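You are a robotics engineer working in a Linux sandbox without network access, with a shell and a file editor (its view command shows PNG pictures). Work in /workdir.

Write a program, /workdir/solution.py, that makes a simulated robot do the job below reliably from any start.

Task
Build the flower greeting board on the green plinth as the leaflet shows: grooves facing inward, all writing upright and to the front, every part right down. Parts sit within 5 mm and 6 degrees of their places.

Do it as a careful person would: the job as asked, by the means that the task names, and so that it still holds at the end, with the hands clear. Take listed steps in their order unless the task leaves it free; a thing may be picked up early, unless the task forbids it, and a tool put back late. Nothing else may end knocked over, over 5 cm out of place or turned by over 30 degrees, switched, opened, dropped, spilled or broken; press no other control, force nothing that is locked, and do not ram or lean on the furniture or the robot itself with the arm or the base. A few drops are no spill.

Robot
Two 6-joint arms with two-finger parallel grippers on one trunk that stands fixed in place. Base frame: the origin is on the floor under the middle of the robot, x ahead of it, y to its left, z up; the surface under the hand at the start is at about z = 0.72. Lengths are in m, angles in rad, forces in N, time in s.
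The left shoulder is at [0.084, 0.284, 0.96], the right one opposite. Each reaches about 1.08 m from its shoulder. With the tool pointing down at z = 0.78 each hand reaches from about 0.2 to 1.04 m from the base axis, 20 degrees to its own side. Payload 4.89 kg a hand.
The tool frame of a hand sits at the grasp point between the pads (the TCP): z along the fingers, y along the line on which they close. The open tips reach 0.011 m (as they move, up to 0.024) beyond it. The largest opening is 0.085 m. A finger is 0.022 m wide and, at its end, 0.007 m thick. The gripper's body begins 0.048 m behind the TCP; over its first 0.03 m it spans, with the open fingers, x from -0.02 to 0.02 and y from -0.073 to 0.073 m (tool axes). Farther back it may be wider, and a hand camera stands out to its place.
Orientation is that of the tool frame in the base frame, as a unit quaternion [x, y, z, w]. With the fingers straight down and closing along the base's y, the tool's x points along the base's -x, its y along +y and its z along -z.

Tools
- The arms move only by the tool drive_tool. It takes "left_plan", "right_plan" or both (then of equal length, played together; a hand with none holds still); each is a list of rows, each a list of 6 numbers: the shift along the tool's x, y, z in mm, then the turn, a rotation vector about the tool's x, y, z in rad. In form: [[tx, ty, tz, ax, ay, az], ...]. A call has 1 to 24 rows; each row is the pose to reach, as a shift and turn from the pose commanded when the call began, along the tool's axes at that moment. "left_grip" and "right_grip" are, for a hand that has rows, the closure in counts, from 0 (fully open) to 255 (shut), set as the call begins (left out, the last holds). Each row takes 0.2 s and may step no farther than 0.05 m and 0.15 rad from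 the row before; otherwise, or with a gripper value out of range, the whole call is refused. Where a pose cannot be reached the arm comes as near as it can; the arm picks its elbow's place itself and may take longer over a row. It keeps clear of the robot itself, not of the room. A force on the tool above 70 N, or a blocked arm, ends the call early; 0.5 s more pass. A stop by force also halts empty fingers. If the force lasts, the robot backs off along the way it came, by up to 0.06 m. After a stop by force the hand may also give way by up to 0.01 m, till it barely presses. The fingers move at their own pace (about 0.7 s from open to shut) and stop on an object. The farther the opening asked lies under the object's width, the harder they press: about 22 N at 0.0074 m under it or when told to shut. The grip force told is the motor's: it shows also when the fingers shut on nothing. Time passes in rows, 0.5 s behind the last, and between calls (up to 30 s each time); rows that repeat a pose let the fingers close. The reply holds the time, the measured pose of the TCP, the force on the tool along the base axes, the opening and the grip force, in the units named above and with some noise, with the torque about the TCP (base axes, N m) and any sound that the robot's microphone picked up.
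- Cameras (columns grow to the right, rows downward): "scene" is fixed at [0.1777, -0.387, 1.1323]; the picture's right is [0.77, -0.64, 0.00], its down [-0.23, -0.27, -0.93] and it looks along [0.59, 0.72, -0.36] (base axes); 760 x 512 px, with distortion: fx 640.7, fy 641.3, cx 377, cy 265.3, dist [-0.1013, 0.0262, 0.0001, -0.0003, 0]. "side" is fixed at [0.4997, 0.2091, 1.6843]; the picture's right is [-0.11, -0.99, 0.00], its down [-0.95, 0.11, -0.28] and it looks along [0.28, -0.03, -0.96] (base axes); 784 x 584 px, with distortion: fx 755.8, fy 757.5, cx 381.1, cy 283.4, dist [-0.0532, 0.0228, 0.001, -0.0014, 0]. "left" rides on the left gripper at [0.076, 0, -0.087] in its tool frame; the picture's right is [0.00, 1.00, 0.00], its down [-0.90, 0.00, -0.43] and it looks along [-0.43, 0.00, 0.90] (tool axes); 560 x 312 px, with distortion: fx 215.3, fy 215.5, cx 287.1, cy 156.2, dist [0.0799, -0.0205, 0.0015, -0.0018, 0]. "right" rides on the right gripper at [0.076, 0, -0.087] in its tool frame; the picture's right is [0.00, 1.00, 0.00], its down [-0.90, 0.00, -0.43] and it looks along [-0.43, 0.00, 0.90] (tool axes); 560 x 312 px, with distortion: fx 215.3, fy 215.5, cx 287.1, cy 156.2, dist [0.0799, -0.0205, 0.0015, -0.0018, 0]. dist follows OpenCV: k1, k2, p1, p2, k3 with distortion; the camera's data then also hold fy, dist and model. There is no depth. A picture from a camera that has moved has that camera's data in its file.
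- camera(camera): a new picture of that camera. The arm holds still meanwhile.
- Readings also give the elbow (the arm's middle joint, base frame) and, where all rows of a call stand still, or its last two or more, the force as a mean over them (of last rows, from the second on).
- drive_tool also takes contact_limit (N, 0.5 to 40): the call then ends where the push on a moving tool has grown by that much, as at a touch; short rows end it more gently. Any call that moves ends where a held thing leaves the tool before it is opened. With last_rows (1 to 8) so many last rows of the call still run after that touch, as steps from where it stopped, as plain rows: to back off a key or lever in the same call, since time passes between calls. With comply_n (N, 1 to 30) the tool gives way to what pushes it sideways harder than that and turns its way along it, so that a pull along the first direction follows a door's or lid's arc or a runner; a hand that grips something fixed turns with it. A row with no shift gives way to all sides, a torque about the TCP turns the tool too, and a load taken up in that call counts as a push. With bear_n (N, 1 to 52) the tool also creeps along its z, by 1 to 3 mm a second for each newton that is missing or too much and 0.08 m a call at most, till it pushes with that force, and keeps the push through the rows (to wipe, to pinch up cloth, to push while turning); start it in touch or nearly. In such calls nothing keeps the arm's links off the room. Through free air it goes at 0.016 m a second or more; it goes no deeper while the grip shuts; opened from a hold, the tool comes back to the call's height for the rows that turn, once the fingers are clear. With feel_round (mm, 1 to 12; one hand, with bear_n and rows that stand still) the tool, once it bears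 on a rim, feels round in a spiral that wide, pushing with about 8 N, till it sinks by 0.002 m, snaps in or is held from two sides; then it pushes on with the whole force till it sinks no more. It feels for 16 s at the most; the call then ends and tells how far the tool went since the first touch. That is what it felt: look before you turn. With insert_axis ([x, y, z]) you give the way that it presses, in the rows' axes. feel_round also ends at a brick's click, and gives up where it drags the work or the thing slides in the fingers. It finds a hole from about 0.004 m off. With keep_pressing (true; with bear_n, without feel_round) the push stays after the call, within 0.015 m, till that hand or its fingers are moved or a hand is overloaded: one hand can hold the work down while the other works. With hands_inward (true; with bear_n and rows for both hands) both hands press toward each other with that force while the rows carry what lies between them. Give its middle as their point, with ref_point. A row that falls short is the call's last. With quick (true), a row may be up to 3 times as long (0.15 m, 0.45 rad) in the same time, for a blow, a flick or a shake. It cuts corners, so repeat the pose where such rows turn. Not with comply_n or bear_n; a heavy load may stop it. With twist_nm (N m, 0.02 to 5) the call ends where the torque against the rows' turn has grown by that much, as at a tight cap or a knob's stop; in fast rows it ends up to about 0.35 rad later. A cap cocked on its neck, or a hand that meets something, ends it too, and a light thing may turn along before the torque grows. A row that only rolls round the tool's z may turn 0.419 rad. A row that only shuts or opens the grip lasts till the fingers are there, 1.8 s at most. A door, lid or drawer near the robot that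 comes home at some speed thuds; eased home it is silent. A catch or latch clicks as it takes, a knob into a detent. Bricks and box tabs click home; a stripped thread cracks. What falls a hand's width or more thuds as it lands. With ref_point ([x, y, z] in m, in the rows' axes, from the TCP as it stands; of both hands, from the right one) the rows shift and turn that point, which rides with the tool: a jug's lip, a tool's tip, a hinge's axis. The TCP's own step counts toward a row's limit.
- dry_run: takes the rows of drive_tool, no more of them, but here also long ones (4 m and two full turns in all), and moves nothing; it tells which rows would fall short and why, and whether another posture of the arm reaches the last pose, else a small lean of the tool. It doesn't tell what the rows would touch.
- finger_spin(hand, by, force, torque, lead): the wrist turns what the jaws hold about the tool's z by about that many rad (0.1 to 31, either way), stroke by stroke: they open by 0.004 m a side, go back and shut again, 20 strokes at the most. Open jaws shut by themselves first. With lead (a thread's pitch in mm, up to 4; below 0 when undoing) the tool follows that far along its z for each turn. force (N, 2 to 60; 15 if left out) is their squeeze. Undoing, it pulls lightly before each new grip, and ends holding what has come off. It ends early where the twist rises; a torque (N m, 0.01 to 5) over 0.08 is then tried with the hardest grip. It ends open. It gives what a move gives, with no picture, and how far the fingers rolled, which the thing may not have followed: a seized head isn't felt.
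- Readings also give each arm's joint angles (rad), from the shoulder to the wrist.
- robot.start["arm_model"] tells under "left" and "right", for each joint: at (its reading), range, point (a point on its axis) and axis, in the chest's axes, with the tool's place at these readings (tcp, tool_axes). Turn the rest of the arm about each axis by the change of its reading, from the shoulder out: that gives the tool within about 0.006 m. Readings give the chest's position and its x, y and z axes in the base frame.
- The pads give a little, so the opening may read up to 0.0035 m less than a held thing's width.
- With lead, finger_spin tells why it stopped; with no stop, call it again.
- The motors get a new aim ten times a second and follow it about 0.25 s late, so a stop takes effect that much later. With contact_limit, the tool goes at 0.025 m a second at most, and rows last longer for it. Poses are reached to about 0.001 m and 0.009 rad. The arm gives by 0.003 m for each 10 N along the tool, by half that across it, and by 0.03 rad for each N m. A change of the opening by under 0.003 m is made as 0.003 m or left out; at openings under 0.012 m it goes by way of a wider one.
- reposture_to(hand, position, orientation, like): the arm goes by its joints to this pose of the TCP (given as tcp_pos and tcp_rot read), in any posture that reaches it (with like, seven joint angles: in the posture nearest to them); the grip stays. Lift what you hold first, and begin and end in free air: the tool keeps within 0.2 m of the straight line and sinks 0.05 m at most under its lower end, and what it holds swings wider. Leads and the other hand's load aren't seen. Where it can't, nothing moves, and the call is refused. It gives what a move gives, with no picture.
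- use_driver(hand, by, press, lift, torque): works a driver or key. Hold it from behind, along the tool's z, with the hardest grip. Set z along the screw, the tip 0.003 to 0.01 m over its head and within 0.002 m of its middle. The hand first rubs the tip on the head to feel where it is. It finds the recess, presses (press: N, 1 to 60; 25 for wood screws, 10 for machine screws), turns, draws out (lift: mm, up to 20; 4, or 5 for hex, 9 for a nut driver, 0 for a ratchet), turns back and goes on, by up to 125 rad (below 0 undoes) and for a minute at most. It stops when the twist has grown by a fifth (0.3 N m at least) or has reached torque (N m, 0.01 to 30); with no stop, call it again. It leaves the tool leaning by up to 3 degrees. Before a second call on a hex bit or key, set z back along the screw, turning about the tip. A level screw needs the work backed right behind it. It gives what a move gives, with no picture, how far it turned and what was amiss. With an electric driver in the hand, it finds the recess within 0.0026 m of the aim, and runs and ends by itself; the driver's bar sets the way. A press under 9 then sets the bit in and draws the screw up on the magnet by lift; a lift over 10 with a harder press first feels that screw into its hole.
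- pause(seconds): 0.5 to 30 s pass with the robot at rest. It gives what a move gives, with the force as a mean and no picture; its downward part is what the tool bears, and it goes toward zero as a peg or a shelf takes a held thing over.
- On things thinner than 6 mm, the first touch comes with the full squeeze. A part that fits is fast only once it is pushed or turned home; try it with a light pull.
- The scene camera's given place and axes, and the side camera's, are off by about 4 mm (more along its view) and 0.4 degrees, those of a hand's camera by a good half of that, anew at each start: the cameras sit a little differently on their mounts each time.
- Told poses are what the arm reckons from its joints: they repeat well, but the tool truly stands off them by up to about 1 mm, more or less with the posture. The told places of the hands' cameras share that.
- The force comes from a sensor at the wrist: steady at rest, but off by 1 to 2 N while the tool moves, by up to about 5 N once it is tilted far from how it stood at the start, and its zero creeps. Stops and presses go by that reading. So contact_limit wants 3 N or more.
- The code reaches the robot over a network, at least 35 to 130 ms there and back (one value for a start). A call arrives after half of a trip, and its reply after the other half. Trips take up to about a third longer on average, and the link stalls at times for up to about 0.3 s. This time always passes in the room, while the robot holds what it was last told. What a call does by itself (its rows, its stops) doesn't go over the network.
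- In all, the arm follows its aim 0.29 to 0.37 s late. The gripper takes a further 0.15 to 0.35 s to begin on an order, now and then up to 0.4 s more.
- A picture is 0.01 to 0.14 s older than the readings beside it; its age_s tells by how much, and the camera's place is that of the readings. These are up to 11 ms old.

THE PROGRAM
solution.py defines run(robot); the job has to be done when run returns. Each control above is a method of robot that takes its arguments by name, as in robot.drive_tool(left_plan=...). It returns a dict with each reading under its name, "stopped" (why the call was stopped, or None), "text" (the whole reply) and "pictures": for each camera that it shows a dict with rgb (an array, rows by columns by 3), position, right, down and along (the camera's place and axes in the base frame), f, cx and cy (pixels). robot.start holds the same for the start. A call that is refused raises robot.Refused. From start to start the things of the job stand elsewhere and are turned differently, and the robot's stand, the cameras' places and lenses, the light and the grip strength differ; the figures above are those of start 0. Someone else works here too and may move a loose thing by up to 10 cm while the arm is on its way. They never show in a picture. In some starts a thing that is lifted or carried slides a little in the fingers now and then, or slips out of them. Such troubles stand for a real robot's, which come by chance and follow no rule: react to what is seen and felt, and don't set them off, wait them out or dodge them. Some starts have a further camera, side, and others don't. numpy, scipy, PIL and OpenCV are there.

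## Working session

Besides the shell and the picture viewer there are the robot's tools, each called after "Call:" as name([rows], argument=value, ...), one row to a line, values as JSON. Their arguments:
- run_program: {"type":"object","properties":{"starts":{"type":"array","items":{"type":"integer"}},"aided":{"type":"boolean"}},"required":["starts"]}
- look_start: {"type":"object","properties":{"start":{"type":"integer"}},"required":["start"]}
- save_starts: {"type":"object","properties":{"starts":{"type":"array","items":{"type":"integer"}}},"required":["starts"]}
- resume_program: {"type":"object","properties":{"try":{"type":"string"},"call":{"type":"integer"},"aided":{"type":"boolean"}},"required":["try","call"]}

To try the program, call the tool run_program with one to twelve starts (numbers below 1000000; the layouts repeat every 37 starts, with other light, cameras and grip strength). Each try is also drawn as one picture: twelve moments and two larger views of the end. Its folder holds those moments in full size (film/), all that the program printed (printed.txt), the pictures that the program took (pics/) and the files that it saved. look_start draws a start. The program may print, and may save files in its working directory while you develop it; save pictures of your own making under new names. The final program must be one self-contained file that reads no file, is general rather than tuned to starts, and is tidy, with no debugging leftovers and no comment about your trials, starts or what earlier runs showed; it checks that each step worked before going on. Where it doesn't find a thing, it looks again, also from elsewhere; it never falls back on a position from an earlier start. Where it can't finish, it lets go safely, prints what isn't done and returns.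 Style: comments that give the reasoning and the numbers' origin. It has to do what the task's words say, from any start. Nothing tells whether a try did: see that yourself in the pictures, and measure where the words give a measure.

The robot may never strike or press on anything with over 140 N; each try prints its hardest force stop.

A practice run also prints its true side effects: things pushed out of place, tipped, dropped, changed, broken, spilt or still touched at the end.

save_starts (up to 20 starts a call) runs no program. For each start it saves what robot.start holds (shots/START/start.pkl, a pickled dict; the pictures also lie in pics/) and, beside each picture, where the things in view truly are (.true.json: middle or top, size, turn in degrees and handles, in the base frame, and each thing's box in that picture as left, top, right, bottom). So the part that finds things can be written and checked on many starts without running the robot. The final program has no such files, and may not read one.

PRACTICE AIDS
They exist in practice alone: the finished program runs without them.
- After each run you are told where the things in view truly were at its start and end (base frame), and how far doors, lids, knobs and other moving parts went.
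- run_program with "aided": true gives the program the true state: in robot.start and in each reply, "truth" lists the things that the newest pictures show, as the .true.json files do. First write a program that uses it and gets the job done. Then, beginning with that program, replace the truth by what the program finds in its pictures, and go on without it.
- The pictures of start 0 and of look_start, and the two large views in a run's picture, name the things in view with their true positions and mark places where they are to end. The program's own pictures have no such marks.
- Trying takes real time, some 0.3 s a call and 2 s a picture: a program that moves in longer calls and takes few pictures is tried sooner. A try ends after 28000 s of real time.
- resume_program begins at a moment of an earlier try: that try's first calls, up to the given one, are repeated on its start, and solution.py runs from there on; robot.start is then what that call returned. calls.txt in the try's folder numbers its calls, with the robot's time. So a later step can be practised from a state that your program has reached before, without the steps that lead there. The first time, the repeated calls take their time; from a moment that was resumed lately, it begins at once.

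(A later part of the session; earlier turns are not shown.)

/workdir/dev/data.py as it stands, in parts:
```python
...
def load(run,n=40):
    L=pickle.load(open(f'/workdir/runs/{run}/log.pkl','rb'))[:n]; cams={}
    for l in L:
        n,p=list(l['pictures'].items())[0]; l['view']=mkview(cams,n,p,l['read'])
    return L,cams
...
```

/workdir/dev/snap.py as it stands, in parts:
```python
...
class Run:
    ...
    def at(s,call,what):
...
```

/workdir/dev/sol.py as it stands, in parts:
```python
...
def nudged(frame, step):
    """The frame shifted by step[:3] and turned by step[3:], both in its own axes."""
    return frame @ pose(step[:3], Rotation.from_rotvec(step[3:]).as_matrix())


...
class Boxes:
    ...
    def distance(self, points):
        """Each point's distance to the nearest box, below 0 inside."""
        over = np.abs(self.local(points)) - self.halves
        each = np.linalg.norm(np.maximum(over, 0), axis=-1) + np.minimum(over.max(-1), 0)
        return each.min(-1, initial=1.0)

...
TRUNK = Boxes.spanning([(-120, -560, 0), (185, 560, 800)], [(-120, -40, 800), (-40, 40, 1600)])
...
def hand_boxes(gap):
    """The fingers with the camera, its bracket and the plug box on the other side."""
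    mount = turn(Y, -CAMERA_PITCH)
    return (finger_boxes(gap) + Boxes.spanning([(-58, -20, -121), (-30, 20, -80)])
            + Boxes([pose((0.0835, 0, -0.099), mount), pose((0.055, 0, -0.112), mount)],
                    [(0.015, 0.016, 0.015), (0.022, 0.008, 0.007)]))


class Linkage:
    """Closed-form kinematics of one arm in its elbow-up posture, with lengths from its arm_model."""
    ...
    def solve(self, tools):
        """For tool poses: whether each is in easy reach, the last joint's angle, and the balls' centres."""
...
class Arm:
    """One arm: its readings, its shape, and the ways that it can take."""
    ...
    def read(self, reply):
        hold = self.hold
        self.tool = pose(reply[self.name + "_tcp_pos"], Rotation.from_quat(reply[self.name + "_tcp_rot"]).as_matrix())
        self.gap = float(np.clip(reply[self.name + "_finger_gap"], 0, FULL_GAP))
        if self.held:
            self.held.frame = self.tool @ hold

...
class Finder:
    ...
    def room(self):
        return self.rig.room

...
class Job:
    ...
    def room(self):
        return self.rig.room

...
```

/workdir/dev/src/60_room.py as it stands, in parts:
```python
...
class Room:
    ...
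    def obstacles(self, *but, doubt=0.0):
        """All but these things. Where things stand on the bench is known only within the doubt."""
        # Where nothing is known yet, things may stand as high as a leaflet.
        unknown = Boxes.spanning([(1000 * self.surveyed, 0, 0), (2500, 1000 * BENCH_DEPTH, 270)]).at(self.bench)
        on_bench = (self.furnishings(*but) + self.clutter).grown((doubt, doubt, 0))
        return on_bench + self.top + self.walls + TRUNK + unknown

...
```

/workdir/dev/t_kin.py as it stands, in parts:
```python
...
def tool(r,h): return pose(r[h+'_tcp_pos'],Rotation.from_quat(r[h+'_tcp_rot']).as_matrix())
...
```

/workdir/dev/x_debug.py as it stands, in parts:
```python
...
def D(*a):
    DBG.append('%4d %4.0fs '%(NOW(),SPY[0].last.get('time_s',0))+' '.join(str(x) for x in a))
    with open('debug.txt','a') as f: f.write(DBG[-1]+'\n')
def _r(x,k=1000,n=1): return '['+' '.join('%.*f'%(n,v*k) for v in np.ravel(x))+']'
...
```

View /workdir/v.png

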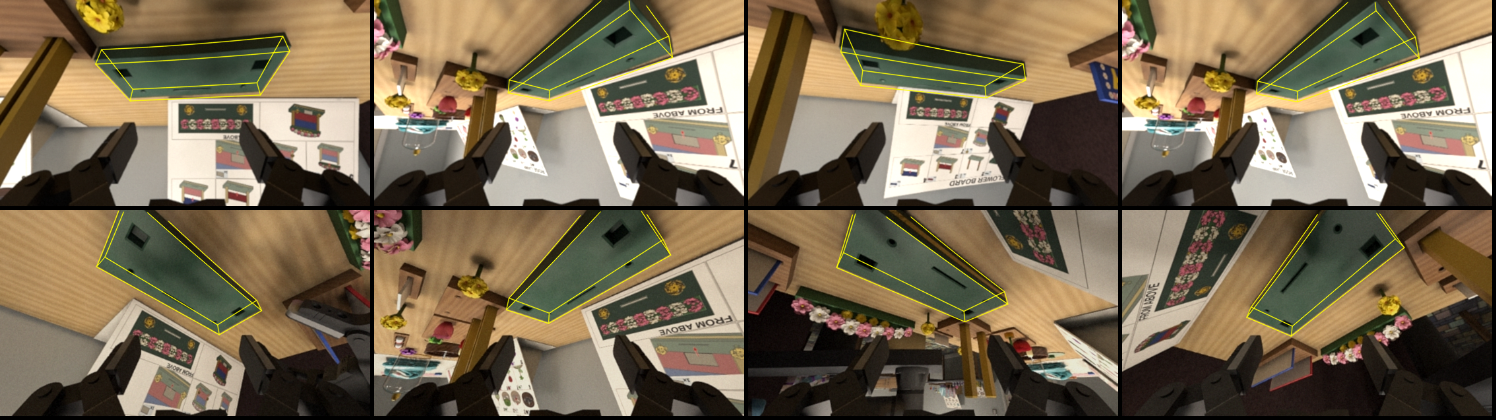

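```bash
cd /workdir/dev; sed -n '/^def fit/,/^def [a-z_]*(/p' src/50_fit.py | head -75; cat src/20_arm_shape.py; cat src/70_arm.py
```

```text
def fit(beliefs, views, blockers, reach=6, calibrate=False):
    """Moves things till their edges lie on the pictures' edges (Gauss-Newton, with a narrowing window).

    A belief is (thing, pivot, spread): the thing may be off by about that step of the pivot frame. The
    cameras' errors are solved along, so that things seen together are placed rightly to each other;
    with `calibrate` they are kept.
    """
    things, cameras = [b[0] for b in beliefs], list(dict.fromkeys(v.camera for v in views))
    members = things + cameras + views
    slot = {member: slice(6 * i, 6 * i + 6) for i, member in enumerate(members)}
    prior = block_diag(*[np.diag(np.asarray(b[2], float) ** -2) for b in beliefs],
                       *[c.information for c in cameras],
                       *[np.diag((POSTURE_SPREAD * (1 if v.camera.name in HANDS else 0.3)) ** -2) for v in views])
    state, errors = np.zeros(len(prior)), [c.error for c in cameras]
    pivots = {thing: (pivot, inverse(pivot) @ thing.frame) for thing, pivot, _ in beliefs}
    for windows in (np.geomspace(reach / 2, 1.2, 6), (1.5, 1.1, 0.9, 0.8, 0.8)):
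        outlines = [Outline(thing, view, sum((t.boxes for t in things if t is not thing), blockers),
                            round(2 * windows[0] + 1)) for thing in things for view in views]
        for window in windows:
            normal, right = prior.copy(), -prior @ state
            for line in outlines:
                miss, sure = line.misses(window)
                weight = sure * line.worth * (line.outer | (window < 1.3)) / (window ** 2 + 4 * line.rough ** 2)
                by_eye = -line.leverage(line.view.frame)
                rates = np.c_[line.leverage(line.thing.frame @ inverse(pivots[line.thing][1])), by_eye, by_eye]
                at = np.r_[slot[line.thing], slot[line.view.camera], slot[line.view]]
                normal[np.ix_(at, at)] += rates.T @ (weight[:, None] * rates)
                right[at] += rates.T @ (weight * miss)
            state += np.linalg.solve(normal, right)
            for thing, (pivot, rest) in pivots.items():
                thing.frame = nudged(pivot, state[slot[thing]]) @ rest
            for camera, error in zip(cameras, errors):
                camera.error = error + state[slot[camera]]
            for view in views:
                view.error = state[slot[view]]
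    for thing in things:
        thing.shown = {line.view.name: line.tally() for line in outlines if line.thing is thing}
    for camera, error in zip(cameras, errors):
        if calibrate:
            camera.information = np.linalg.inv(np.linalg.inv(normal)[slot[camera], slot[camera]])
        else:
            camera.error = error
    for view in views:
        view.error = np.zeros(6)


PLAIN = 0.025  # grain and shading make a plain face's brightness vary by less than this share
CHANCE = 0.22  # a plain face correlates with marks by up to 0.1, the marked one by 0.4 to 0.9


def brightness(view, points):

# ------------------------------------------------------------------------------- the robot's shape

FULL_GAP = 0.085
CAMERA_PLACE = np.array([0.076, 0, -0.087])  # in the tool frame, from the robot's data
CAMERA_PITCH = np.arcsin(0.43)               # the camera looks this far in from the tool's z
# The platform between the shoulders and its mast, measured from above.
TRUNK = Boxes.spanning([(-120, -560, 0), (185, 560, 800)], [(-120, -40, 800), (-40, 40, 1600)])


def tip_reach(gap):
    """How far the finger tips stand beyond the TCP: they swing on 57 mm links, 24 mm when shut."""
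    return 0.024 - 0.057 + np.sqrt(0.057 ** 2 - (gap / 2 - 0.006) ** 2)


def finger_boxes(gap):
    """Pads, finger backs, knuckle links and palm at this opening, measured with the other hand's camera."""
    half, tip, share = 500 * gap, 1000 * tip_reach(gap), gap / FULL_GAP
    knuckle = np.array([0, 56 + 10 * share, -62 - 24 * share])
    finger = np.array([0, half + 21 + 6 * share, tip - 46])
    boxes = Boxes.spanning([(-19, -42, -100), (19, 42, -75)], [(-19, -22, -75), (19, 22, -46)])
    for side in (1, -1):
        flip = np.array([1, side, 1])
        boxes += Boxes.spanning(flip * [(-11, half, tip - 38), (11, half + 7.5, tip)],
                                flip * [(-8, half, tip - 38), (8, half + 13, tip - 6)],
                                flip * [(-18, half + 1, tip - 52), (18, half + 22, tip - 36)])
        inner = (np.array([0, 13, -80]), np.array([0, half + 9, tip - 45]), 20)
        for start, end, width in ((knuckle, finger, 16), inner):
            way = flip * (end - start)
            frame = pose(flip * (start + end) / 2000, turn(X, np.arctan2(-way[1], way[2])))
            boxes += Boxes([frame], [np.array([width, 8, np.linalg.norm(way) / 2 + 7]) / 1000])
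    return boxes


def hand_boxes(gap):
    """The fingers with the camera, its bracket and the plug box on the other side."""
    mount = turn(Y, -CAMERA_PITCH)
    return (finger_boxes(gap) + Boxes.spanning([(-58, -20, -121), (-30, 20, -80)])
            + Boxes([pose((0.0835, 0, -0.099), mount), pose((0.055, 0, -0.112), mount)],
                    [(0.015, 0.016, 0.015), (0.022, 0.008, 0.007)]))


class Linkage:
    """Closed-form kinematics of one arm in its elbow-up posture, with lengths from its arm_model."""

    # Balls that cover the links: (from point, to point, how many, radius). Points as in solve().
    LINKS = ((0, 1, 7, 0.062), (1, 2, 2, 0.066), (2, 3, 8, 0.048), (4, 5, 5, 0.046),
             (5, 6, 3, 0.044), (7, 8, 7, 0.041))
    RADII = np.concatenate([[radius] * count for _, _, count, radius in LINKS])

    def __init__(self, model, chest):
        points, across = np.array(model["point"]) + chest, np.array(model["axis"][1])
        self.base = points[0]
        self.offsets = (points - self.base) @ across
        flat = points - np.outer(self.offsets, across)
        self.upper, self.fore = np.linalg.norm(flat[3] - flat[1]), np.linalg.norm(flat[4] - flat[3])
        last_axis = np.array(model["axis"][6])
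        self.wrist = np.linalg.norm(np.cross(points[6] - points[5], last_axis))
        self.tool = abs((np.array(model["tcp"]) + chest - points[5]) @ last_axis)
        self.roll_limit, self.nod_range = model["range"][6][1], model["range"][4]

    def solve(self, tools):
        """For tool poses: whether each is in easy reach, the last joint's angle, and the balls' centres."""
        along, side = tools[:, :3, 2], self.offsets[5]
        centre = tools[:, :3, 3] - self.tool * along
        reach = centre - self.base
        radius = np.maximum(np.hypot(reach[:, 0], reach[:, 1]), abs(side))
        heading = np.arctan2(reach[:, 1], reach[:, 0]) - np.arcsin(side / radius)
        ahead = np.stack([np.cos(heading), np.sin(heading), 0 * heading], 1)
        across = np.cross(Z, ahead)
        bend = np.cross(along, across)
        fifth = unit(bend)
        wrist = centre - self.wrist * fifth
        out, up = np.sum((wrist - self.base) * ahead, 1), wrist[:, 2] - self.base[2]
        cosine = (out ** 2 + up ** 2 - self.upper ** 2 - self.fore ** 2) / (2 * self.upper * self.fore)
        knee = np.arccos(np.clip(cosine, -1, 1))
        lean = np.arctan2(out, up) - np.arctan2(self.fore * np.sin(knee),
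                                                self.upper + self.fore * np.cos(knee))
        elbow = self.base + self.upper * (np.sin(lean)[:, None] * ahead + np.cos(lean)[:, None] * Z)
        roll = np.arctan2(np.sum(fifth * tools[:, :3, 1], 1), -np.sum(fifth * tools[:, :3, 0], 1))
        nod = lean + knee + np.arctan2(fifth[:, 2], np.sum(fifth * ahead, 1))  # the first wrist joint
        # Margins: the elbow neither stretched nor folded, the wrist away from its singular posture
        # and not turned back on itself, the hand not folded against the forearm, the joints short of their stops.
        good = ((knee > 0.3) & (knee < 2.7) & (lean > -1.3) & (radius > 0.19)
                & (np.linalg.norm(bend, axis=1) > 0.35) & (np.sum(fifth * ahead, 1) > -0.3)
                & (np.sum(along * across, 1) * np.sign(side) > -0.8)
                & (nod > self.nod_range[0] + 0.15) & (nod < self.nod_range[1] - 0.15)
                & (np.abs(roll) < self.roll_limit - 0.06))
        inner, outer = self.offsets[1] * across, self.offsets[3] * across
        forearm_end = wrist - side * across + outer
        points = (self.base + inner, elbow + inner, elbow + outer, forearm_end,
                  forearm_end - 0.035 * np.sign(side) * across, wrist - 0.012 * fifth,
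                  centre + 0.005 * fifth, centre - 0.012 * along, tools[:, :3, 3] - 0.125 * along)
        balls = [points[a] + share * (points[b] - points[a])
                 for a, b, count, _ in self.LINKS for share in np.linspace(0, 1, count)]
        # The body ends flat at 0.1 m behind the TCP; the last ball also covers its rim.
        return good, roll, np.stack(balls, 1)



# ---------------------------------------------------------------------------------------- the arms

MARGIN = 0.015  # kept from everything on free ways: the model is good to about 5 mm, and rows cut corners


def pointing_down(heading, pitch=0.0):
    """Tool axes with the camera looking toward the heading; a pitch leans the fingers that way too."""
    return turn(Z, heading) @ np.diag([-1.0, 1, -1]) @ turn(Y, -pitch)


def line(first, second, shift=0.012, swing=0.05):
    """Poses at most so far apart on the straight way, both ends included."""
    length, angle = apart(first, second)
    return between(first, second, np.linspace(0, 1, 2 + int(max(length / shift, angle / swing))))


def lines(poses, *steps):
    return np.concatenate([line(a, b, *steps) for a, b in zip(poses, poses[1:])])


def carrying_toll(room, shape, frames):
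    """What a metre costs with a part at these frames. It should travel over the bench and low, in case it
    falls, but above the 62 mm of the loose parts, which someone may have moved."""
    places = apply(inverse(room.bench), frames[:, :3] @ np.r_[shape.middle, 1])
    lowest = (shape.corners @ frames[:, 2, :3].T).min(0) + frames[:, 2, 3] - BENCH_Z
    inset = places[:, :2].min(1)
    return 1 + 8 * np.maximum(lowest - 0.08, 0) + 3 * ramp(lowest, 0.075, 0.05) + 6 * ramp(inset, 0.08, 0)


class Arm:
    """One arm: its readings, its shape, and the ways that it can take."""

    def __init__(self, name, start):
        self.name, self.linkage = name, Linkage(start["arm_model"][name], start["chest position"])
        self.column = Boxes([pose(self.linkage.base - 0.04 * Z)], [(0.075, 0.075, 0.125)])
        self.held = None  # the thing in the fingers
        self.random = np.random.default_rng(3)
        self.read(start)

    @property
    def hold(self):
        """The held thing's pose in the tool frame."""
        return inverse(self.tool) @ self.held.frame if self.held else None

    def read(self, reply):
        hold = self.hold
        self.tool = pose(reply[self.name + "_tcp_pos"], Rotation.from_quat(reply[self.name + "_tcp_rot"]).as_matrix())
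        self.gap = float(np.clip(reply[self.name + "_finger_gap"], 0, FULL_GAP))
        if self.held:
            self.held.frame = self.tool @ hold

    @property
    def shape(self):
        """The hand and what it holds, in the tool frame."""
        return hand_boxes(self.gap) + (self.held.shape.boxes.at(self.hold) if self.held else Boxes())

    def links(self, tool):
        """A box round each link, from the shoulder out."""
        balls, boxes = iter(self.linkage.solve(tool[None])[2][0]), Boxes()
        for _, _, count, radius in Linkage.LINKS:
            first, *_, last = itertools.islice(balls, count)
            along = unit(last - first)
            across = unit(np.cross(along, (0.01, 0.02, 1)))
            boxes += Boxes([pose((first + last) / 2, np.c_[across, np.cross(along, across), along])],
                           [(radius, radius, np.linalg.norm(last - first) / 2 + 0.7 * radius)])
        return boxes

    def sweep(self, tools):
        """The room that the whole arm takes at these poses."""
        shape = self.shape  # the controller wants some 0.02 m more round the links than they measure
        return sum((self.links(tool).grown(0.02) + shape.at(tool) for tool in tools), self.column.grown(0.02))

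    def clearance(self, tools, shape, obstacles, links_need=0.0):
        """For each pose: whether it is in reach, and how far the arm stays off the obstacles and itself."""
        good, _, balls = self.linkage.solve(tools)
        gaps = shape.gaps(tools, obstacles + self.column)
        for part in (slice(2, 17), slice(17, None)):  # the long links, then the wrist; the shoulder stays put
            nearby = obstacles.near(balls[:, part], 0.1)
            gaps = np.minimum(gaps, (nearby.distance(balls[:, part]) - Linkage.RADII[part]).min(1) - links_need)
        own = (balls[:, :17] - tools[:, None, :3, 3]) @ tools[:, :3, :3]
        return good, np.minimum(gaps, (shape.distance(own) - Linkage.RADII[:17]).min(1) - 0.01)

    def free(self, tools, shape, obstacles, margin=MARGIN):
        result = self.linkage.solve(tools)[0]
        if result.any():
            result[result] = self.clearance(tools[result], shape, obstacles)[1] > margin
        return result

    def stations(self, start, goal, count):
        """Poses that a way may lead through: above and behind both ends, and at random round about."""
        random = self.random
        poses = [shifted(end, Z * up - back * end[:3, 2]) for end in (start, goal)
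                 for up, back in ((0.03, 0), (0.06, 0), (0.1, 0), (0.15, 0), (0.22, 0), (0, 0.06), (0.05, 0.12))]
        for middle in between(start, goal, random.random(count)):
            if random.random() < 0.6:
                middle[:3, :3] = pointing_down(random.uniform(-np.pi, np.pi), random.normal(0, 0.25))
            inward = random.uniform(0, 0.4) * (self.linkage.base - middle[:3, 3]) * (1, 1, 0)
            poses.append(shifted(middle, inward * random.integers(2) + random.normal(0, 0.06, 3) + 0.08 * Z))
        return np.array(poses)

    def route(self, start, goal, shape, obstacles, toll=None):
        """The cheapest free chain of straight moves, or None. Moves are checked only once they are wanted."""
        ends = np.array([start, goal])
        reachable, own_gaps = self.clearance(ends, shape, obstacles)

        def passable(first, second):
            poses = line(first, second)
            good, gaps = self.clearance(poses, shape, obstacles)
            # Close to an end that is itself tight, it is enough not to come closer.
            off = np.linalg.norm(poses[:, None, :3, 3] - ends[:, :3, 3], axis=-1)
            needed = np.where(off < 0.12, np.minimum(own_gaps - 0.001, MARGIN), MARGIN).min(1)
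            return np.all((good | (off[:, 0] < 0.06) & ~reachable[0]) & (gaps > needed))

        for count in (60, 300) if reachable[1] and own_gaps[1] > 0 else ():
            nodes = self.stations(start, goal, count)
            nodes = np.r_[ends, nodes[self.free(nodes, shape, obstacles)]]
            quaternions = Rotation.from_matrix(nodes[:, :3, :3]).as_quat()
            angles = 2 * np.arccos(np.minimum(abs(quaternions @ quaternions.T), 1))
            lengths = np.linalg.norm(nodes[:, None, :3, 3] - nodes[:, :3, 3], axis=-1)
            rates = toll(nodes) if toll else np.ones(len(nodes))
            rolls = self.linkage.solve(nodes)[1]
            costs = (lengths + 0.12 * angles) * (rates[:, None] + rates) / 2 + 0.03
            costs[(angles > 2.6) | (abs(rolls[:, None] - rolls) > 3.6)] = np.inf  # past the last joint's stop
            passed = set()
            for _ in range(count * 2):
                before = dijkstra(costs, indices=1, return_predecessors=True)[1]
                if before[0] < 0:
                    break
                chain = [0]
                while chain[-1] != 1:
                    chain.append(before[chain[-1]])
                for move in set(zip(chain, chain[1:])) - passed:
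                    if not passable(*nodes[list(move)]):
                        costs[move] = costs[move[::-1]] = np.inf
                        break
                    passed.add(move)
                else:
                    return list(nodes[chain])
        return None


class Rig:
    """Both arms and the cameras, moved with the room in mind."""

    def __init__(self, robot):
        self.robot, self.arms = robot, [Arm(name, robot.start) for name in HANDS]
        self.cameras = {name: Camera(name) for name in robot.start["pictures"]}
        self.first_views = [self.view(name, picture) for name, picture in robot.start["pictures"].items()]
        self.room, self.random = Room(self.find_bench()), np.random.default_rng(4)

    def find_bench(self):
        """The bench's frame. If too little of it shows, the hands look again from higher up."""
        for _ in range(2):
            with contextlib.suppress(Trouble):
                return bench_corner(self.first_views)
            for arm in self.arms:
                self.drive(arm, [shifted(arm.tool, 0.08 * Z)], 0.005, touch=5)
            self.first_views += [self.look(name) for name in self.cameras]
        return bench_corner(self.first_views)

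    def other(self, arm):
        return self.arms[arm is self.arms[0]]

    @property
    def empty_arms(self):
        return [arm for arm in self.arms if not arm.held]

    def view(self, name, picture):
        cover = Boxes()
        for arm in self.arms:
            links = arm.links(arm.tool)
            if arm.name == name:  # its camera lies within the boxes of the wrist and of the camera itself
                cover += finger_boxes(arm.gap).at(arm.tool) + Boxes(links.frames[:3], links.halves[:3])
            else:
                cover += hand_boxes(arm.gap).at(arm.tool) + links
        return View(self.cameras[name], picture, cover.grown(0.002) + TRUNK)

    def look(self, name):
        return self.view(name, self.robot.camera(camera=name)["pictures"][name])

    def fixed_views(self):
        return [self.look(name) for name in self.cameras if name not in HANDS]

    def call(self, arm, rows, **options):
        """One call of drive_tool; returns why it was stopped, if it was."""
        try:
            reply = self.robot.drive_tool(**{arm.name + "_plan": [[float(v) for v in row] for row in rows]}, **options)
        except self.robot.Refused as refusal:
            raise Trouble(f"the {arm.name} arm refused a move: {refusal}")
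        gaps, stopped = [each.gap for each in self.arms], reply["stopped"] or ""
        for each in self.arms:
            each.read(reply)
        for each, gap in zip(self.arms, gaps):
            if each.held and (each.gap < gap - min(0.006, 0.6 * gap) or each is arm and "left the tool" in stopped):
                part, each.held = each.held, None
                self.room.things.remove(part)
                raise Trouble(f"the {part.shape.name} slipped out of the {each.name} hand")
        return stopped

    def grip(self, arm, gap):
        """Sets the opening (85 mm at 0 counts, shut at 255) and waits for the fingers."""
        self.call(arm, np.zeros((6, 6)), **{arm.name + "_grip": round(255 * (1 - np.clip(gap / FULL_GAP, 0, 1)))})

    def feel_down(self, arm):
        """For a peg that stands on the rim of its hole: feels round 4 mm wide, and pushes it home with 10 N."""
        self.call(arm, np.zeros((3, 6)), bear_n=10, feel_round=4, insert_axis=(-arm.tool[2, :3]).tolist())

    def drive(self, arm, poses, shift=0.04, touch=None):
        """Moves through the poses in straight lines. With `touch` (N) it goes slowly and may end at a
        touch, which is then told by returning True."""
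        steps, origin = [], arm.tool
        for first, second in zip([origin, *poses], poses):
            steps += [*line(first, second, shift, 0.13)[1:], second]  # the repeat keeps a corner sharp
        steps.append(steps[-1])  # pictures are up to 0.14 s old, so the hand must have come to rest
        for chunk in np.array_split(steps, 1 + len(steps) // 24):
            rows = [difference(origin, step) * (1000, 1000, 1000, 1, 1, 1) for step in chunk]
            stopped = self.call(arm, rows, **({"contact_limit": touch} if touch else {}))
            origin = chunk[-1]
            short = apart(arm.tool, origin)[0] > 0.01
            if touch and ("as much as was asked" in stopped or short and not stopped):
                return True
            if stopped or short:
                raise Trouble(f"the {arm.name} arm did not get through: {stopped or 'it fell short'}")
        return False

    def way(self, arm, start, goal, shape, obstacles, part=None, hold=None):
        def toll(tools):
            return carrying_toll(self.room, part.shape, tools @ hold)
        return arm.route(start, goal, shape, obstacles, toll if part else None)

    def go(self, arm, goal, afterwards=(), other_stays=False, avoid=Boxes()):
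        """Takes a free way to the goal, the other arm clearing that and the poses to come afterwards.
        Returns whether there was such a way."""
        other, obstacles = self.other(arm), self.room.obstacles(arm.held) + avoid
        for heed_other in (True,) if other_stays else (False, True):
            around = other.sweep([other.tool]) if heed_other else other.column.grown(0.06)
            way = self.way(arm, arm.tool, goal, arm.shape, obstacles + around, arm.held, arm.hold)
            if way and (other_stays or self.make_way(other, arm.sweep(lines([*way, *afterwards], 0.05, 0.25)))):
                self.drive(arm, way[1:])
                return True
        return False

    def make_way(self, arm, needed):
        """Gets the arm out of the needed room, to the nearest of its resting poses that is."""
        if arm.free(arm.tool[None], arm.shape, needed)[0]:
            return True
        rests = np.array([pose(arm.linkage.base + turn(Z, heading) @ (radius, 0, height), pointing_down(heading))
                          for heading in np.arange(-1.8, 1.9, 0.2) for radius in (0.3, 0.42, 0.54)
                          for height in (0.08, 0.18)])
        rests = rests[arm.free(rests, arm.shape, self.room.obstacles(arm.held) + needed, 0.028)]
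        nearest = sorted(rests, key=lambda rest: np.dot(apart(arm.tool, rest), (1, 0.1)))
        return any(self.go(arm, rest, other_stays=True) for rest in nearest[:4])

    def look_at(self, points, distance, arms, earlier=(), facing=(), ignoring=(), avoid=Boxes(), above=0.0):
        """A picture of the points from about that distance, from another side than the earlier views and, if
        possible, from one of the `facing` directions; None if no arm gets to such a place. The hand ends
        at least `above` the bench. An arm that holds a part stays where it is."""
        target, tools, eyes, costs, choices = points.mean(0), [], [], [], []
        bearings = np.array([np.arctan2(*(target - view.frame[:3, 3])[1::-1]) for view in earlier])
        for heading, height, farther in itertools.product(np.arange(16) * np.pi / 8, (0.2, 0.45, 0.7, 0.95, 1.2, 1.45),
                                                          (1, 1.3, 1.7, 2.3)):
            # Aimed 0.2 rad above the picture's middle, where the fingers hide nothing.
            axes = pointing_down(heading, QUARTER - height - CAMERA_PITCH + 0.2)
            sight = turn(Z, heading) @ (-np.cos(height), 0, np.sin(height))
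            eyes.append(target + farther * distance * sight)
            tools.append(pose(eyes[-1] - axes @ CAMERA_PLACE, axes))
            # From the opposite side, an upright edge shows the same as before; from across, most that is new.
            sameness = np.cos(bearings - heading) ** 2 * np.where(np.cos(bearings - heading) > 0, 1.5, 0.8)
            costs.append(2 * np.log(farther) + abs(height - 0.8) + sameness.sum()
                         + 3 * min((1 - sight @ way for way in facing), default=0) + 0.1 * self.random.random())
        tools = np.array(tools)
        for arm in arms:
            other = self.other(arm)
            around = other.sweep([other.tool]) if other.held else Boxes()
            obstacles = self.room.obstacles() + self.room.top.grown((0, 0, above)) + avoid + around
            blockers = self.room.furnishings(*ignoring)
            if other.held:
                blockers += other.links(other.tool) + hand_boxes(other.gap).at(other.tool)
            for i in np.flatnonzero(arm.free(tools, arm.shape, obstacles, 0.02)):
                hidden = blockers.near(np.r_[points, [eyes[i]]], 0).hide(eyes[i], points).mean()
                choices.append((costs[i] + 3 * hidden + np.dot(apart(arm.tool, tools[i]), (0.6, 0.12)), i, arm))
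        for _, i, arm in sorted(choices, key=lambda choice: choice[0])[:5]:
            if self.go(arm, tools[i], other_stays=bool(self.other(arm).held)):
                return self.look(arm.name)
        return None

    def looks_at(self, count, points, distance, arms, earlier=(), **wishes):
        """Up to so many pictures, each from another side."""
        views = []
        for _ in range(count):
            views += filter(None, [self.look_at(points, distance, arms, [*earlier, *views], **wishes)])
        return views
```

```bash
cd /workdir/dev; export PYTHONPATH=.:$PYTHONPATH; cat > t_short.py <<'E'
from snap import *
import sys
for d in sorted(glob.glob('/workdir/runs/0[34]*/log.pkl')):
    name=d.split('/')[-2]
    try: txt=open(d.replace('log.pkl','debug.txt')).read()
    except: continue
    if 'fell short' not in txt: continue
    R=Run(name)
    arms=[S.Arm(n,R.start) for n in S.HANDS]
    for k,l in enumerate(R.L):
        if 'would meet the other arm' in l.get('text',''):
            for a in arms: a.read(l)
            b=[a.linkage.solve(a.tool[None])[2][0] for a in arms]
            D=np.linalg.norm(b[0][:,None]-b[1],axis=-1)-S.Linkage.RADII[:,None]-S.Linkage.RADII
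            i,j=np.unravel_index(D.argmin(),D.shape)
            hb=[(S.hand_boxes(arms[0].gap).at(arms[0].tool).distance(b[1])-S.Linkage.RADII).min(),(S.hand_boxes(arms[1].gap).at(arms[1].tool).distance(b[0])-S.Linkage.RADII).min()]
            print(name,l['call'],'balls',i,j,'%.3f'%D.min(),'hand-balls',np.round(hb,3),re.search(r'\(row.*?\)',l['text']).group(0)[:80])
E
sed -i '1a import re' t_short.py; python t_short.py 2>&1 | tail -20
```

```text
(no output)
```

```bash
cd /workdir/dev; export PYTHONPATH=.:$PYTHONPATH; cat calls.py | head -20; python - <<'E'
from snap import *
R=Run('043_start220')
l=[l for l in R.L if l['call']==190][0]; print(l.keys())
E
grep -l "fell short" ../runs/*/debug.txt
```

```text
# calls.py RUN lo hi : the drive calls
import sys,pickle,glob,numpy as np
d=f'/workdir/runs/{sys.argv[1]}'; C=pickle.load(open(d+'/calls.pkl','rb')); pics={l['call'] for l in pickle.load(open(d+'/log.pkl','rb'))}
n=0
for k,r in C:
    n+=1
    while n in pics: n+=1
    if int(sys.argv[2])<=n<=int(sys.argv[3]):
        h='left' if 'left_plan' in k else 'right'; p=k.get(h+'_plan',[[0]*6])
        t=' '.join(x for x in r['text'].split('\n') if not x.startswith(('left_','right_','time_s','chest')))
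        snd=[x for x in r['text'].split('\n') if 'sound' in x.lower() or 'heard' in x.lower()]
        print(n,h[0],len(p),np.round(p[-1][:3]).astype(int),np.round(p[-1][3:],2),{a:b for a,b in k.items() if 'plan' not in a} or '',r[h+'_tcp_pos'],'F',r[h+'_force'],'gap',r[h+'_finger_gap'],t[:int(sys.argv[4]) if len(sys.argv)>4 else 0],snd or '')
../runs/010_start0/debug.txt
../runs/012_start2/debug.txt
../runs/012_start35/debug.txt
../runs/021_start121/debug.txt
../runs/032_start134/debug.txt
../runs/043_start208/debug.txt
../runs/043_start220/debug.txtTraceback (most recent call last):
  File "<stdin>", line 3, in <module>
IndexError: list index out of range
```

```bash
cd /workdir/dev; export PYTHONPATH=.:$PYTHONPATH; cat > t_short.py <<'E'
from snap import *
import re
for d in sorted(glob.glob('/workdir/runs/0[234]*/calls.pkl')):
    name=d.split('/')[-2]
    try: txt=open(d.replace('calls.pkl','debug.txt')).read()
    except: continue
    if 'fell short' not in txt: continue
    C=pickle.load(open(d,'rb')); start=pickle.load(open(d.replace('calls','snaps'),'rb'))[2]
    arms=[S.Arm(n,start) for n in S.HANDS]
    for k,l in C:
        if 'out of reach' in l.get('text',''):
            for a in arms: a.read(l)
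            if 'other arm' not in l['text']: print(name,re.search(r'\(row.*?\)',l['text']).group(0)[:100]); continue
            before=[a.tool for a in arms]
            prev=C[[i for i,c in enumerate(C) if c[1] is l][0]-1][1]
            for a in arms: a.read(prev)
            a=arms['right_plan' in k]; o=arms['left_plan' in k]
            print(name,re.search(r'\(row.*?\)',l['text']).group(0)[:80])
            for n,row in enumerate(k[a.name+'_plan']):
                t=S.nudged(a.tool,np.array(row)/(1000,1000,1000,1,1,1))
                b=[a.linkage.solve(t[None])[2][0],o.linkage.solve(o.tool[None])[2][0]]
                D=np.linalg.norm(b[0][:,None]-b[1],axis=-1)-S.Linkage.RADII[:,None]-S.Linkage.RADII
                i,j=np.unravel_index(D.argmin(),D.shape)
                h0=S.hand_boxes(a.gap).at(t).distance(b[1])-S.Linkage.RADII; h1=S.hand_boxes(o.gap).at(o.tool).distance(b[0])-S.Linkage.RADII
                if min(D.min(),h0.min(),h1.min())<.08: print('   row',n+1,'balls',i,j,'%.3f'%D.min(),'hand-ball',h0.argmin(),'%.3f'%h0.min(),h1.argmin(),'%.3f'%h1.min())
E
python t_short.py 2>&1 | tail -50
```

```text
   row 6 balls 31 1 0.077 hand-ball 0 0.009 31 0.140
   row 7 balls 31 0 0.067 hand-ball 0 0.009 31 0.117
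   row 8 balls 31 0 0.058 hand-ball 0 0.014 31 0.099
   row 9 balls 31 0 0.056 hand-ball 0 0.022 30 0.088
   row 10 balls 30 0 0.061 hand-ball 0 0.038 31 0.077
   row 11 balls 21 0 0.051 hand-ball 0 0.063 30 0.069
   row 12 balls 21 0 0.049 hand-ball 0 0.093 29 0.065
   row 13 balls 21 0 0.058 hand-ball 0 0.126 24 0.066
   row 14 balls 21 0 0.058 hand-ball 0 0.126 24 0.066
   row 15 balls 21 0 0.058 hand-ball 0 0.126 24 0.066
043_start208 (row 2: the arm would meet the other arm; short by 0.017 m and 0.017 rad)
   row 1 balls 31 1 0.085 hand-ball 0 0.017 30 0.143
   row 2 balls 31 1 0.081 hand-ball 0 0.013 29 0.124
   row 3 balls 31 0 0.077 hand-ball 0 0.024 28 0.106
   row 4 balls 21 1 0.072 hand-ball 0 0.039 24 0.086
   row 5 balls 21 1 0.060 hand-ball 0 0.055 24 0.068
   row 6 balls 21 0 0.054 hand-ball 0 0.076 24 0.059
   row 7 balls 21 0 0.044 hand-ball 0 0.103 24 0.045
   row 8 balls 21 0 0.044 hand-ball 0 0.103 24 0.045
   row 9 balls 21 0 0.035 hand-ball 0 0.121 24 0.052
   row 10 balls 21 0 0.033 hand-ball 0 0.141 24 0.067
   row 11 balls 21 0 0.033 hand-ball 0 0.141 24 0.067
   row 12 balls 21 0 0.033 hand-ball 0 0.141 24 0.067
043_start220 (row 6: the arm would meet the other arm; short by 0.015 m and 0.035 rad)
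   row 2 balls 31 2 0.126 hand-ball 1 0.072 31 0.242
   row 3 balls 31 2 0.113 hand-ball 1 0.053 31 0.216
   row 4 balls 31 1 0.102 hand-ball 1 0.042 31 0.190
   row 5 balls 31 1 0.088 hand-ball 0 0.022 31 0.163
   row 6 balls 31 1 0.079 hand-ball 0 0.011 31 0.138
   row 7 balls 31 0 0.069 hand-ball 0 0.011 31 0.116
   row 8 balls 31 0 0.060 hand-ball 0 0.016 31 0.098
   row 9 balls 31 0 0.058 hand-ball 0 0.024 30 0.086
   row 10 balls 30 0 0.063 hand-ball 0 0.040 31 0.076
   row 11 balls 21 0 0.052 hand-ball 0 0.065 30 0.068
   row 12 balls 21 0 0.050 hand-ball 0 0.095 29 0.064
   row 13 balls 21 0 0.059 hand-ball 0 0.128 24 0.065
   row 14 balls 21 0 0.059 hand-ball 0 0.128 24 0.065
   row 15 balls 21 0 0.059 hand-ball 0 0.128 24 0.065
043_start220 (row 3: the arm would meet the other arm; short by 0.027 m and 0.035 rad)
   row 1 balls 31 1 0.090 hand-ball 0 0.024 31 0.137
   row 2 balls 31 1 0.083 hand-ball 0 0.015 30 0.122
   row 3 balls 31 0 0.078 hand-ball 0 0.020 28 0.108
   row 4 balls 21 2 0.072 hand-ball 0 0.031 24 0.091
   row 5 balls 21 1 0.058 hand-ball 0 0.043 24 0.076
   row 6 balls 21 1 0.049 hand-ball 0 0.060 24 0.068
   row 7 balls 21 0 0.038 hand-ball 0 0.083 24 0.059
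   row 8 balls 21 0 0.030 hand-ball 0 0.111 24 0.057
   row 9 balls 21 0 0.032 hand-ball 0 0.140 24 0.067
   row 10 balls 21 0 0.032 hand-ball 0 0.140 24 0.067
   row 11 balls 21 0 0.032 hand-ball 0 0.140 24 0.067
```

```bash
cd /workdir/dev; export PYTHONPATH=.:$PYTHONPATH; awk '$1>=680 && $1<=1100' ../runs/043_start220/debug.txt | grep -v "sides\|recognise" | grep -v "^ *8[0-9][0-9] \|^ *9[0-8][0-9] " | cut -c1-170; python calls.py 043_start220 1073 1079 150 | cut -c1-260
```

```text
 682 1514s  found posy True 3 err[0.4 -0.4 0.6] yaw 179.9 tilt 85.5/86
 690 1557s  closed right gap 6.1 tcp [0 13 1] z [-0.00 -0.79 0.61] look 6 ri45/58 sc15/15 ri48/54 si38/40 e57/98 err[0.6 -0.3 0.2] yaw 179.8 tilt 85.6/86
 697 1574s  gauge 0.73 ri30/35 le24/28 le24/28 e0/0 slid [-0 -1 1 15 -5 -11] err[1.1 1.0 -0.1] yaw -176.3 tilt 156.6/156 | pl 0.81 e45/66
 702 1594s  closed left gap 34.6 tcp [-21 0 36] z [0.97 -0.00 0.26] look ri30/35 le24/28 le24/28 e0/0 err[1.1 1.1 -0.1] yaw -176.3 tilt 156.6/156
 704 1598s  handed right -> left
 711 1618s  gauge 0.79 le46/52 ri19/19 ri33/37 e0/0 slid [-0 -1 1 -8 -4 -7] err[1.1 -0.4 1.2] yaw 175.7 tilt 38.4/38 | pl 0.81 e45/66
 715 1633s  closed right gap 35.6 tcp [0 8 62] z [-0.00 -0.38 -0.92] look le46/52 ri19/19 ri33/37 e0/0 err[0.8 -0.4 1.3] yaw 175.7 tilt 38.4/38
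 717 1637s  handed left -> right
 725 1650s  gauge 0.60 ri33/41 le10/17 e0/0 slid [1 0 0 1 -11 -3] err[0.7 -1.3 1.8] yaw 175.5 tilt 0.7/0 | pl 0.77 e67/80
 728 1658s   felt 10 short [-0.0 -0.3 3.9] F [1.4, 0.1, 2.4]
 734 1662s  sits right posy True 0.65 ri30/33 le11/16 e0/0 [0.2 -0.7 1.1 5.9 0.7 0.6] None
 734 1662s DONE right posy err[0.5 -0.8 0.5] yaw -4.0 tilt 0.3/0 cpu 324
 734 1662s STEP name card
 743 1688s  found name card True 3 err[0.1 -0.9 -0.1] yaw 0.0 tilt 0.3/0
 751 1710s  closed right gap 64.1 tcp [0 0 35] z [0.00 -0.07 -1.00] look 28 ri30/33 sc0/23 ri21/30 si14/17 e21/43 err[-0.1 -1.1 -0.1] yaw -0.1 tilt 0.2/0
 758 1723s  gauge 0.74 ri36/37 le21/27 le22/29 e0/0 slid [0 1 -5 15 -1 -3] err[0.8 -0.6 -0.7] yaw -0.1 tilt 39.3/39 | pl 0.80 e76/80
 762 1735s  closed left gap 3.2 tcp [-8 0 5] z [0.83 0.00 0.56] look ri36/37 le21/27 le22/29 e0/0 err[1.0 -0.5 -0.7] yaw -0.1 tilt 39.3/39
 764 1740s  handed right -> left
 770 1751s  gauge 0.56 le5/9 ri4/8 ri25/30 e0/0 slid [0 -1 0 1 -0 -1] err[0.1 -1.1 -0.4] yaw -0.1 tilt 39.1/39 | pl 0.80 e76/80
 774 1766s  closed right gap 64.1 tcp [0 -6 40] z [0.00 0.56 -0.83] look le5/9 ri4/8 ri25/30 e0/0 err[0.2 -1.0 -0.5] yaw 0.1 tilt 39.4/39
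 776 1770s  handed left -> right
 785 1785s  gauge 0.64 ri27/31 e0/0 slid [-0 1 0 33 1 -2] err[-0.3 0.2 0.9] yaw -0.3 tilt 1.3/1 | pl 0.80 e47/54
 785 1785s  ! check_board the red panel has come out
 797 1806s  found red panel False 5 err[2.9 4.4 2.0] yaw 0.4 tilt 0.2/0
 991 2243s  found name card False 3 err[0.8 -0.1 0.5] yaw -179.7 tilt 90.0/90
 999 2263s   felt 4 short [0.3 0.2 8.2] F [0.8, 0.4, 1.2]
1003 2272s  ! close_on the fingers missed the name card
1004 2276s STEP name card
1010 2293s  found name card False 3 err[0.4 -1.1 0.5] yaw -179.7 tilt 90.0/90
1019 2318s   felt 4 short [0.1 -0.0 9.9] F [0.9, 1.0, 1.6]
1021 2322s  closed right gap 40.0 tcp [0 21 20] z [-0.00 -1.00 0.00] look 4 ri54/54 sc28/31 ri52/52 si21/21 e73/79 err[0.6 -1.0 0.5] yaw -179.7 tilt 90.4/90
1028 2338s  gauge 0.62 ri30/33 le12/29 le18/18 e4/6 slid [1 0 -0 -4 -6 -5] err[0.8 0.0 0.7] yaw 179.8 tilt 109.9/70 | pl 0.83 e43/46
1035 2355s  gauge 0.68 ri33/33 le15/24 le19/26 e0/0 slid [-1 -0 0 3 8 14] err[0.1 -0.2 0.4] yaw -179.1 tilt 52.2/128 | pl 0.83 e43/46
1041 2369s  gauge 0.66 ri29/33 le13/20 le20/23 e15/25 slid [-0 1 0 -10 -1 -23] err[0.3 -0.2 2.0] yaw -179.6 tilt 99.4/80 | pl 0.83 e43/46
1041 2369s  ! hand_over the name card cannot be passed to the other hand
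1041 2369s STEP name card
1049 2387s  gauge 0.51 ri30/33 le8/20 le7/21 e1/2 slid [0 -1 0 7 -3 20] err[0.2 0.1 1.1] yaw -179.8 tilt 110.5/69 | pl 0.83 e43/46
1055 2396s  gauge 0.49 ri29/33 le6/19 le11/26 e4/8 slid [1 -0 -0 6 4 2] err[0.4 0.8 0.1] yaw 179.7 tilt 107.4/73 | pl 0.83 e43/46
1057 2406s  ! drive the name card slipped out of the right hand
1058 2409s STEP name card
1073 2451s  found name card True 3 err[0.9 -0.0 0.6] yaw -0.3 tilt 90.0/90
1073 2451s  ! NO PICK
1077 2496s  ! drive the right arm did not get through: stopped in row 14 (right hand): the arm was blocked (forearm on something outside); the commanded pose is now the m
1079 2503s STEP name card
1086 2523s  found name card True 3 err[0.1 -0.8 0.5] yaw -0.3 tilt 90.0/90
1086 2523s  ! NO PICK
1090 2566s   felt 4 short [-0.8 -0.1 1.2] F [1.3, 0.8, 0.6]
1092 2574s  NUDGED [46.7 51.5 0.0]
1092 2574s  ! attempt no hand could take the name card where it was
1093 2577s STEP name card
1100 2598s  found name card True 3 err[0.3 -1.7 0.5] yaw -0.5 tilt 90.0/90
1074 r 17 [-36  -4  31] [-0.55  0.35 -1.78]  [0.7317, -0.3652, 0.7993] F [1.9, 0.8, -0.2] gap 0.0853 right joints allow a turn about the tool's z of: [2.269, -3.84] 
1075 r 6 [0 0 0] [0. 0. 0.] {'right_grip': 255} [0.7318, -0.3652, 0.7994] F [1.6, 0.9, -0.2] gap 0.0 right joints allow a turn about the tool's z of: [2.269, -3.84] 
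1076 r 15 [ 1  2 30] [-0.  0. -0.] {'contact_limit': 4} [0.7319, -0.365, 0.7692] F [1.0, 1.8, -0.3] gap 0.0 right joints allow a turn about the tool's z of: [2.269, -3.84] 
1077 r 15 [ 1  2 26] [-0.  0. -0.] {'contact_limit': 4} [0.7409, -0.3649, 0.7698] F [0.7, 0.8, -0.8] gap 0.0 right joints allow a turn about the tool's z of: [2.269, -3.84] the right forearm leant on something, up to 77 N hardest press of base, trunk or arm s 
1078 r 15 [ -2  -3 -60] [ 0.  0. -0.] {'contact_limit': 5} [0.7407, -0.3648, 0.83] F [0.4, 0.1, -0.6] gap 0.0 right joints allow a turn about the tool's z of: [2.269, -3.84] hardest press of base, trunk or arm so far: 77 N stops so far: 1 
1079 r 6 [0 0 0] [0. 0. 0.] {'right_grip': 0} [0.7407, -0.3648, 0.8299] F [0.8, 0.1, -0.5] gap 0.0853 right joints allow a turn about the tool's z of: [2.269, -3.84] hardest press of base, trunk or arm so far: 77 N stops so far: 1 
```

```bash
cd /workdir/dev; export PYTHONPATH=.:$PYTHONPATH; grep -n "def pushes" -A36 src/80_grasp.py; grep -n "def awkwardness" -A22 src/80_grasp.py; grep -n "def obstacles" -A16 src/60_room.py; cat > t_x.py <<'E'
from snap import *
R=Run('043_start220')
job,_=R.at(1074,'nudge')
C=pickle.load(open(R.dir+'/calls.pkl','rb'))
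k=[i for i,(k,l) in enumerate(C) if 'forearm' in l['text']][0]
a=job.rig.arms[1]
for i in (k-2,k-1,k):
    l=C[i][1]; a.read(l); print(l['right_joint angles'],l['right_elbow'],a.tool[:3,2])
    good,roll,b=a.linkage.solve(a.tool[None]); b=b[0]
    ob=job.room.obstacles(); d=ob.distance(b)-S.Linkage.RADII
    print(good,np.round(d*1000)); 
print(b[[6,9,12,16,17,21,22,24,25,31]].round(3).tolist())
print('TRUNK',np.round(1000*(S.TRUNK.distance(b)-S.Linkage.RADII)))
print(C[k][1]['text'][-400:])
E
python t_x.py
```

```text
145:def pushes(rig, part):
146-    """Ways to slide a part with the shut fingers, as (its frame afterwards, the arm, the tool's first and last
147-    pose). They aim at its middle, so that it hardly turns, or at an end. Posies give way to it."""
148-    room, random, shut = rig.room, rig.random, hand_boxes(0)
149-    firm = room.furnishings(part, *(thing for thing in room.things if thing.shape is POSY)) + room.clutter
150-    lengthways, obstacles = part.frame[:3, part.shape.size.argmax()] * (1, 1, 0), room.obstacles(part)
151-    foot = np.r_[part.middle[:2], apply(part.frame, part.shape.corners)[:, 2].min() + 0.005]
152-    for end, heading in itertools.product((0,) if part.shape is POSY else (0, 0.45, -0.45), range(24)):
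153-        way = turn(Z, np.arctan2(lengthways[1], lengthways[0]) + heading * np.pi / 12) @ X
154-        lever, reaches = end * part.shape.length * lengthways, []
155-        frames = slides(part, lever, way, firm, room.bench)
156-        if len(frames) < 3 or lever @ way > 0.001:  # pushing outward, the fingers would slip off the end
157-            continue
158-        shifts = np.array([pose(0.01 * i * way) for i in range(len(frames))])
159-        for lean in np.linspace(0, 0.9, 50):
160-            axes = pointing_down(random.uniform(-np.pi, np.pi)) @ turn(turn(Z, random.uniform(-np.pi, np.pi)) @ X, lean)
161-            starts = np.array([drawn_back(pose(foot + lever - back * way, axes), tip_reach(0) + 0.01 * lean)
162-                               for back in np.arange(0, 0.15, 0.003)])
163-            start = starts[np.argmax(shut.gaps(starts, part.boxes) > 0.004)]
164-            for arm in rig.arms:  # it must be free to come down, and to rise from wherever it stops
165-                if arm.free(start[None], shut, obstacles, 0.001)[0]:
166-                    free = np.all([arm.free(shifts @ shifted(start, up * Z), shut, obstacles, 0.001)
167-                                   for up in (0, BACK_OFF / 2, BACK_OFF)], axis=0)
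168-                    reaches.append((np.cumprod(free).sum(), arm, start))
169-            if reaches and reaches[-1][0] == len(frames):
170-                break
171-        count, arm, start = max(reaches, key=lambda reach: reach[0], default=(0, None, None))
172-        for i in range(count - 1, 1, -3):
173-            yield toppled(part.shape, frames[i], firm), arm, start, shifts[i] @ start
48:def awkwardness(arm, tools, widths, lift, obstacles):
49-    """What it costs to take or set down a part at each tool pose; infinite where the hand, open and shut,
50-    drawn back and lifted, is not free and in reach. A leaning hand and a tight place cost more."""
51-    costs, widths = np.full(tools.shape[:-2], np.inf), np.broadcast_to(widths, tools.shape[:-2])
52-    for width in np.unique(widths):
53-        left = (widths == width) & (tools[..., 2, 2] < 0.05)
54-        tight, opening = np.zeros(left.shape), opening_for(width)
55-        for gap, back, up in ((width, 0, 0), (opening, 0, 0), (opening, BACK_OFF, 0), (width, 0, lift),
56-                              (opening, BACK_OFF / 2, 0), (width, 0, lift / 3), (width, 0, 2 * lift / 3)):
57-            if left.any():
58-                poses = pose(up * Z) @ drawn_back(tools[left], back)
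59-                good, gaps = arm.clearance(poses, hand_boxes(gap), obstacles, links_need=0.01)
60-                tight[left] += 0.25 * ramp(gaps, 0.015, 0)
61-                left[left] = good & (gaps > 0)
62-        costs[left] = tight[left] + np.arccos(-tools[left][:, 2, 2].clip(-1, 1)) ** 2
63-    return costs
64-
65-
66-def lift_for(part, room):
67-    """How far a part has to rise till it is clear of what it stands in."""
68-    lifts = np.arange(0.025, 0.2, 0.005)
69-    gaps = part.shape.boxes.gaps(np.array([shifted(part.frame, up * Z) for up in lifts]), room.furnishings(part))
70-    return lifts[np.argmax(gaps > MARGIN)] if np.any(gaps > MARGIN) else 0.05
51:    def obstacles(self, *but, doubt=0.0):
52-        """All but these things. Where things stand on the bench is known only within the doubt."""
53-        # Where nothing is known yet, things may stand as high as a leaflet.
54-        unknown = Boxes.spanning([(1000 * self.surveyed, 0, 0), (2500, 1000 * BENCH_DEPTH, 270)]).at(self.bench)
55-        on_bench = (self.furnishings(*but) + self.clutter).grown((doubt, doubt, 0))
56-        return on_bench + self.top + self.walls + TRUNK + unknown
57-
58-    def stand_of(self, thing):
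59-        """The block that a thing stands in, if it is upright at the height for that; blocks are square to the bench."""
60-        standing = thing.upright and thing.frame[2, 3] < BENCH_Z + 0.012
61-        return thing.shape.stand.at(pose(thing.frame[:3, 3], self.bench[:3, :3])) if standing else Boxes()
62-
63-    def in_block(self, thing):
64-        """Whether the thing stands in the block in which it was first seen."""
65-        return bool(thing in self.things and self.stand_of(thing).highest
66-                    and self.stands.get(thing, Boxes()).distance(thing.frame[:3, 3]) < 0)
67-
[-0.093, 0.679, 0.0, 1.574, 2.222, 1.642, 0.805] [0.3259, -0.4382, 1.291] [-0.04 -0.07 -1.  ]
[ True] [ 98. 153. 208. 264. 324. 363. 396. 392. 351. 369. 318. 268. 220. 173. 128.  87.  55.  54.  58.  62.  76.  95.  97. 101. 122. 132. 116. 102.  90.  80.  73.  70.]
[-0.096, 0.724, 0.0, 1.585, 2.278, 1.634, 0.801] [0.3409, -0.44, 1.2781] [-0.04 -0.06 -1.  ]
[ True] [ 98. 151. 204. 258. 318. 368. 378. 374. 332. 350. 298. 248. 198. 150. 103.  60.  26.  25.  28.  33.  48.  71.  73.  79. 103. 112.  98.  87.  78.  74.  72.  70.]
[-0.094, 0.735, 0.0, 1.573, 2.297, 1.635, 0.803] [0.344, -0.4399, 1.2761] [-0.02 -0.06 -1.  ]
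[ True] [ 98. 151. 203. 257. 316. 366. 375. 371. 329. 347. 295. 245. 196. 147. 100.  58.  24.  24.  27.  32.  46.  70.  72.  80. 106. 114. 101.  90.  82.  77.  76.  75.]
[[0.356, -0.309, 1.276], [0.344, -0.44, 1.276], [0.468, -0.451, 1.163], [0.633, -0.467, 1.012], [0.63, -0.501, 1.012], [0.633, -0.339, 1.012], [0.633, -0.339, 1.012], [0.75, -0.35, 1.011], [0.745, -0.349, 1.023], [0.743, -0.357, 0.895]]
TRUNK [ 98. 151. 203. 257. 316. 376. 417. 413. 436. 454. 434. 420. 412. 411. 417. 429. 448. 447. 448. 448. 449. 450. 452. 505. 559. 562. 554. 546. 540. 534. 529. 525.]
a turn about the tool's z of: [2.269, -3.84]
the right forearm leant on something, up to 77 N
chest position: [-0.0, -0.0, 0.9602]
chest axes: [[1.0, 0.0, 0.0001], [0.0, 1.0, -0.0001], [-0.0001, 0.0001, 1.0]]
hardest press of base, trunk or arm so far: 77 N
stops so far: 1
stopped in row 14 (right hand): the arm was blocked (forearm on something outside); the commanded pose is now the measured one
```

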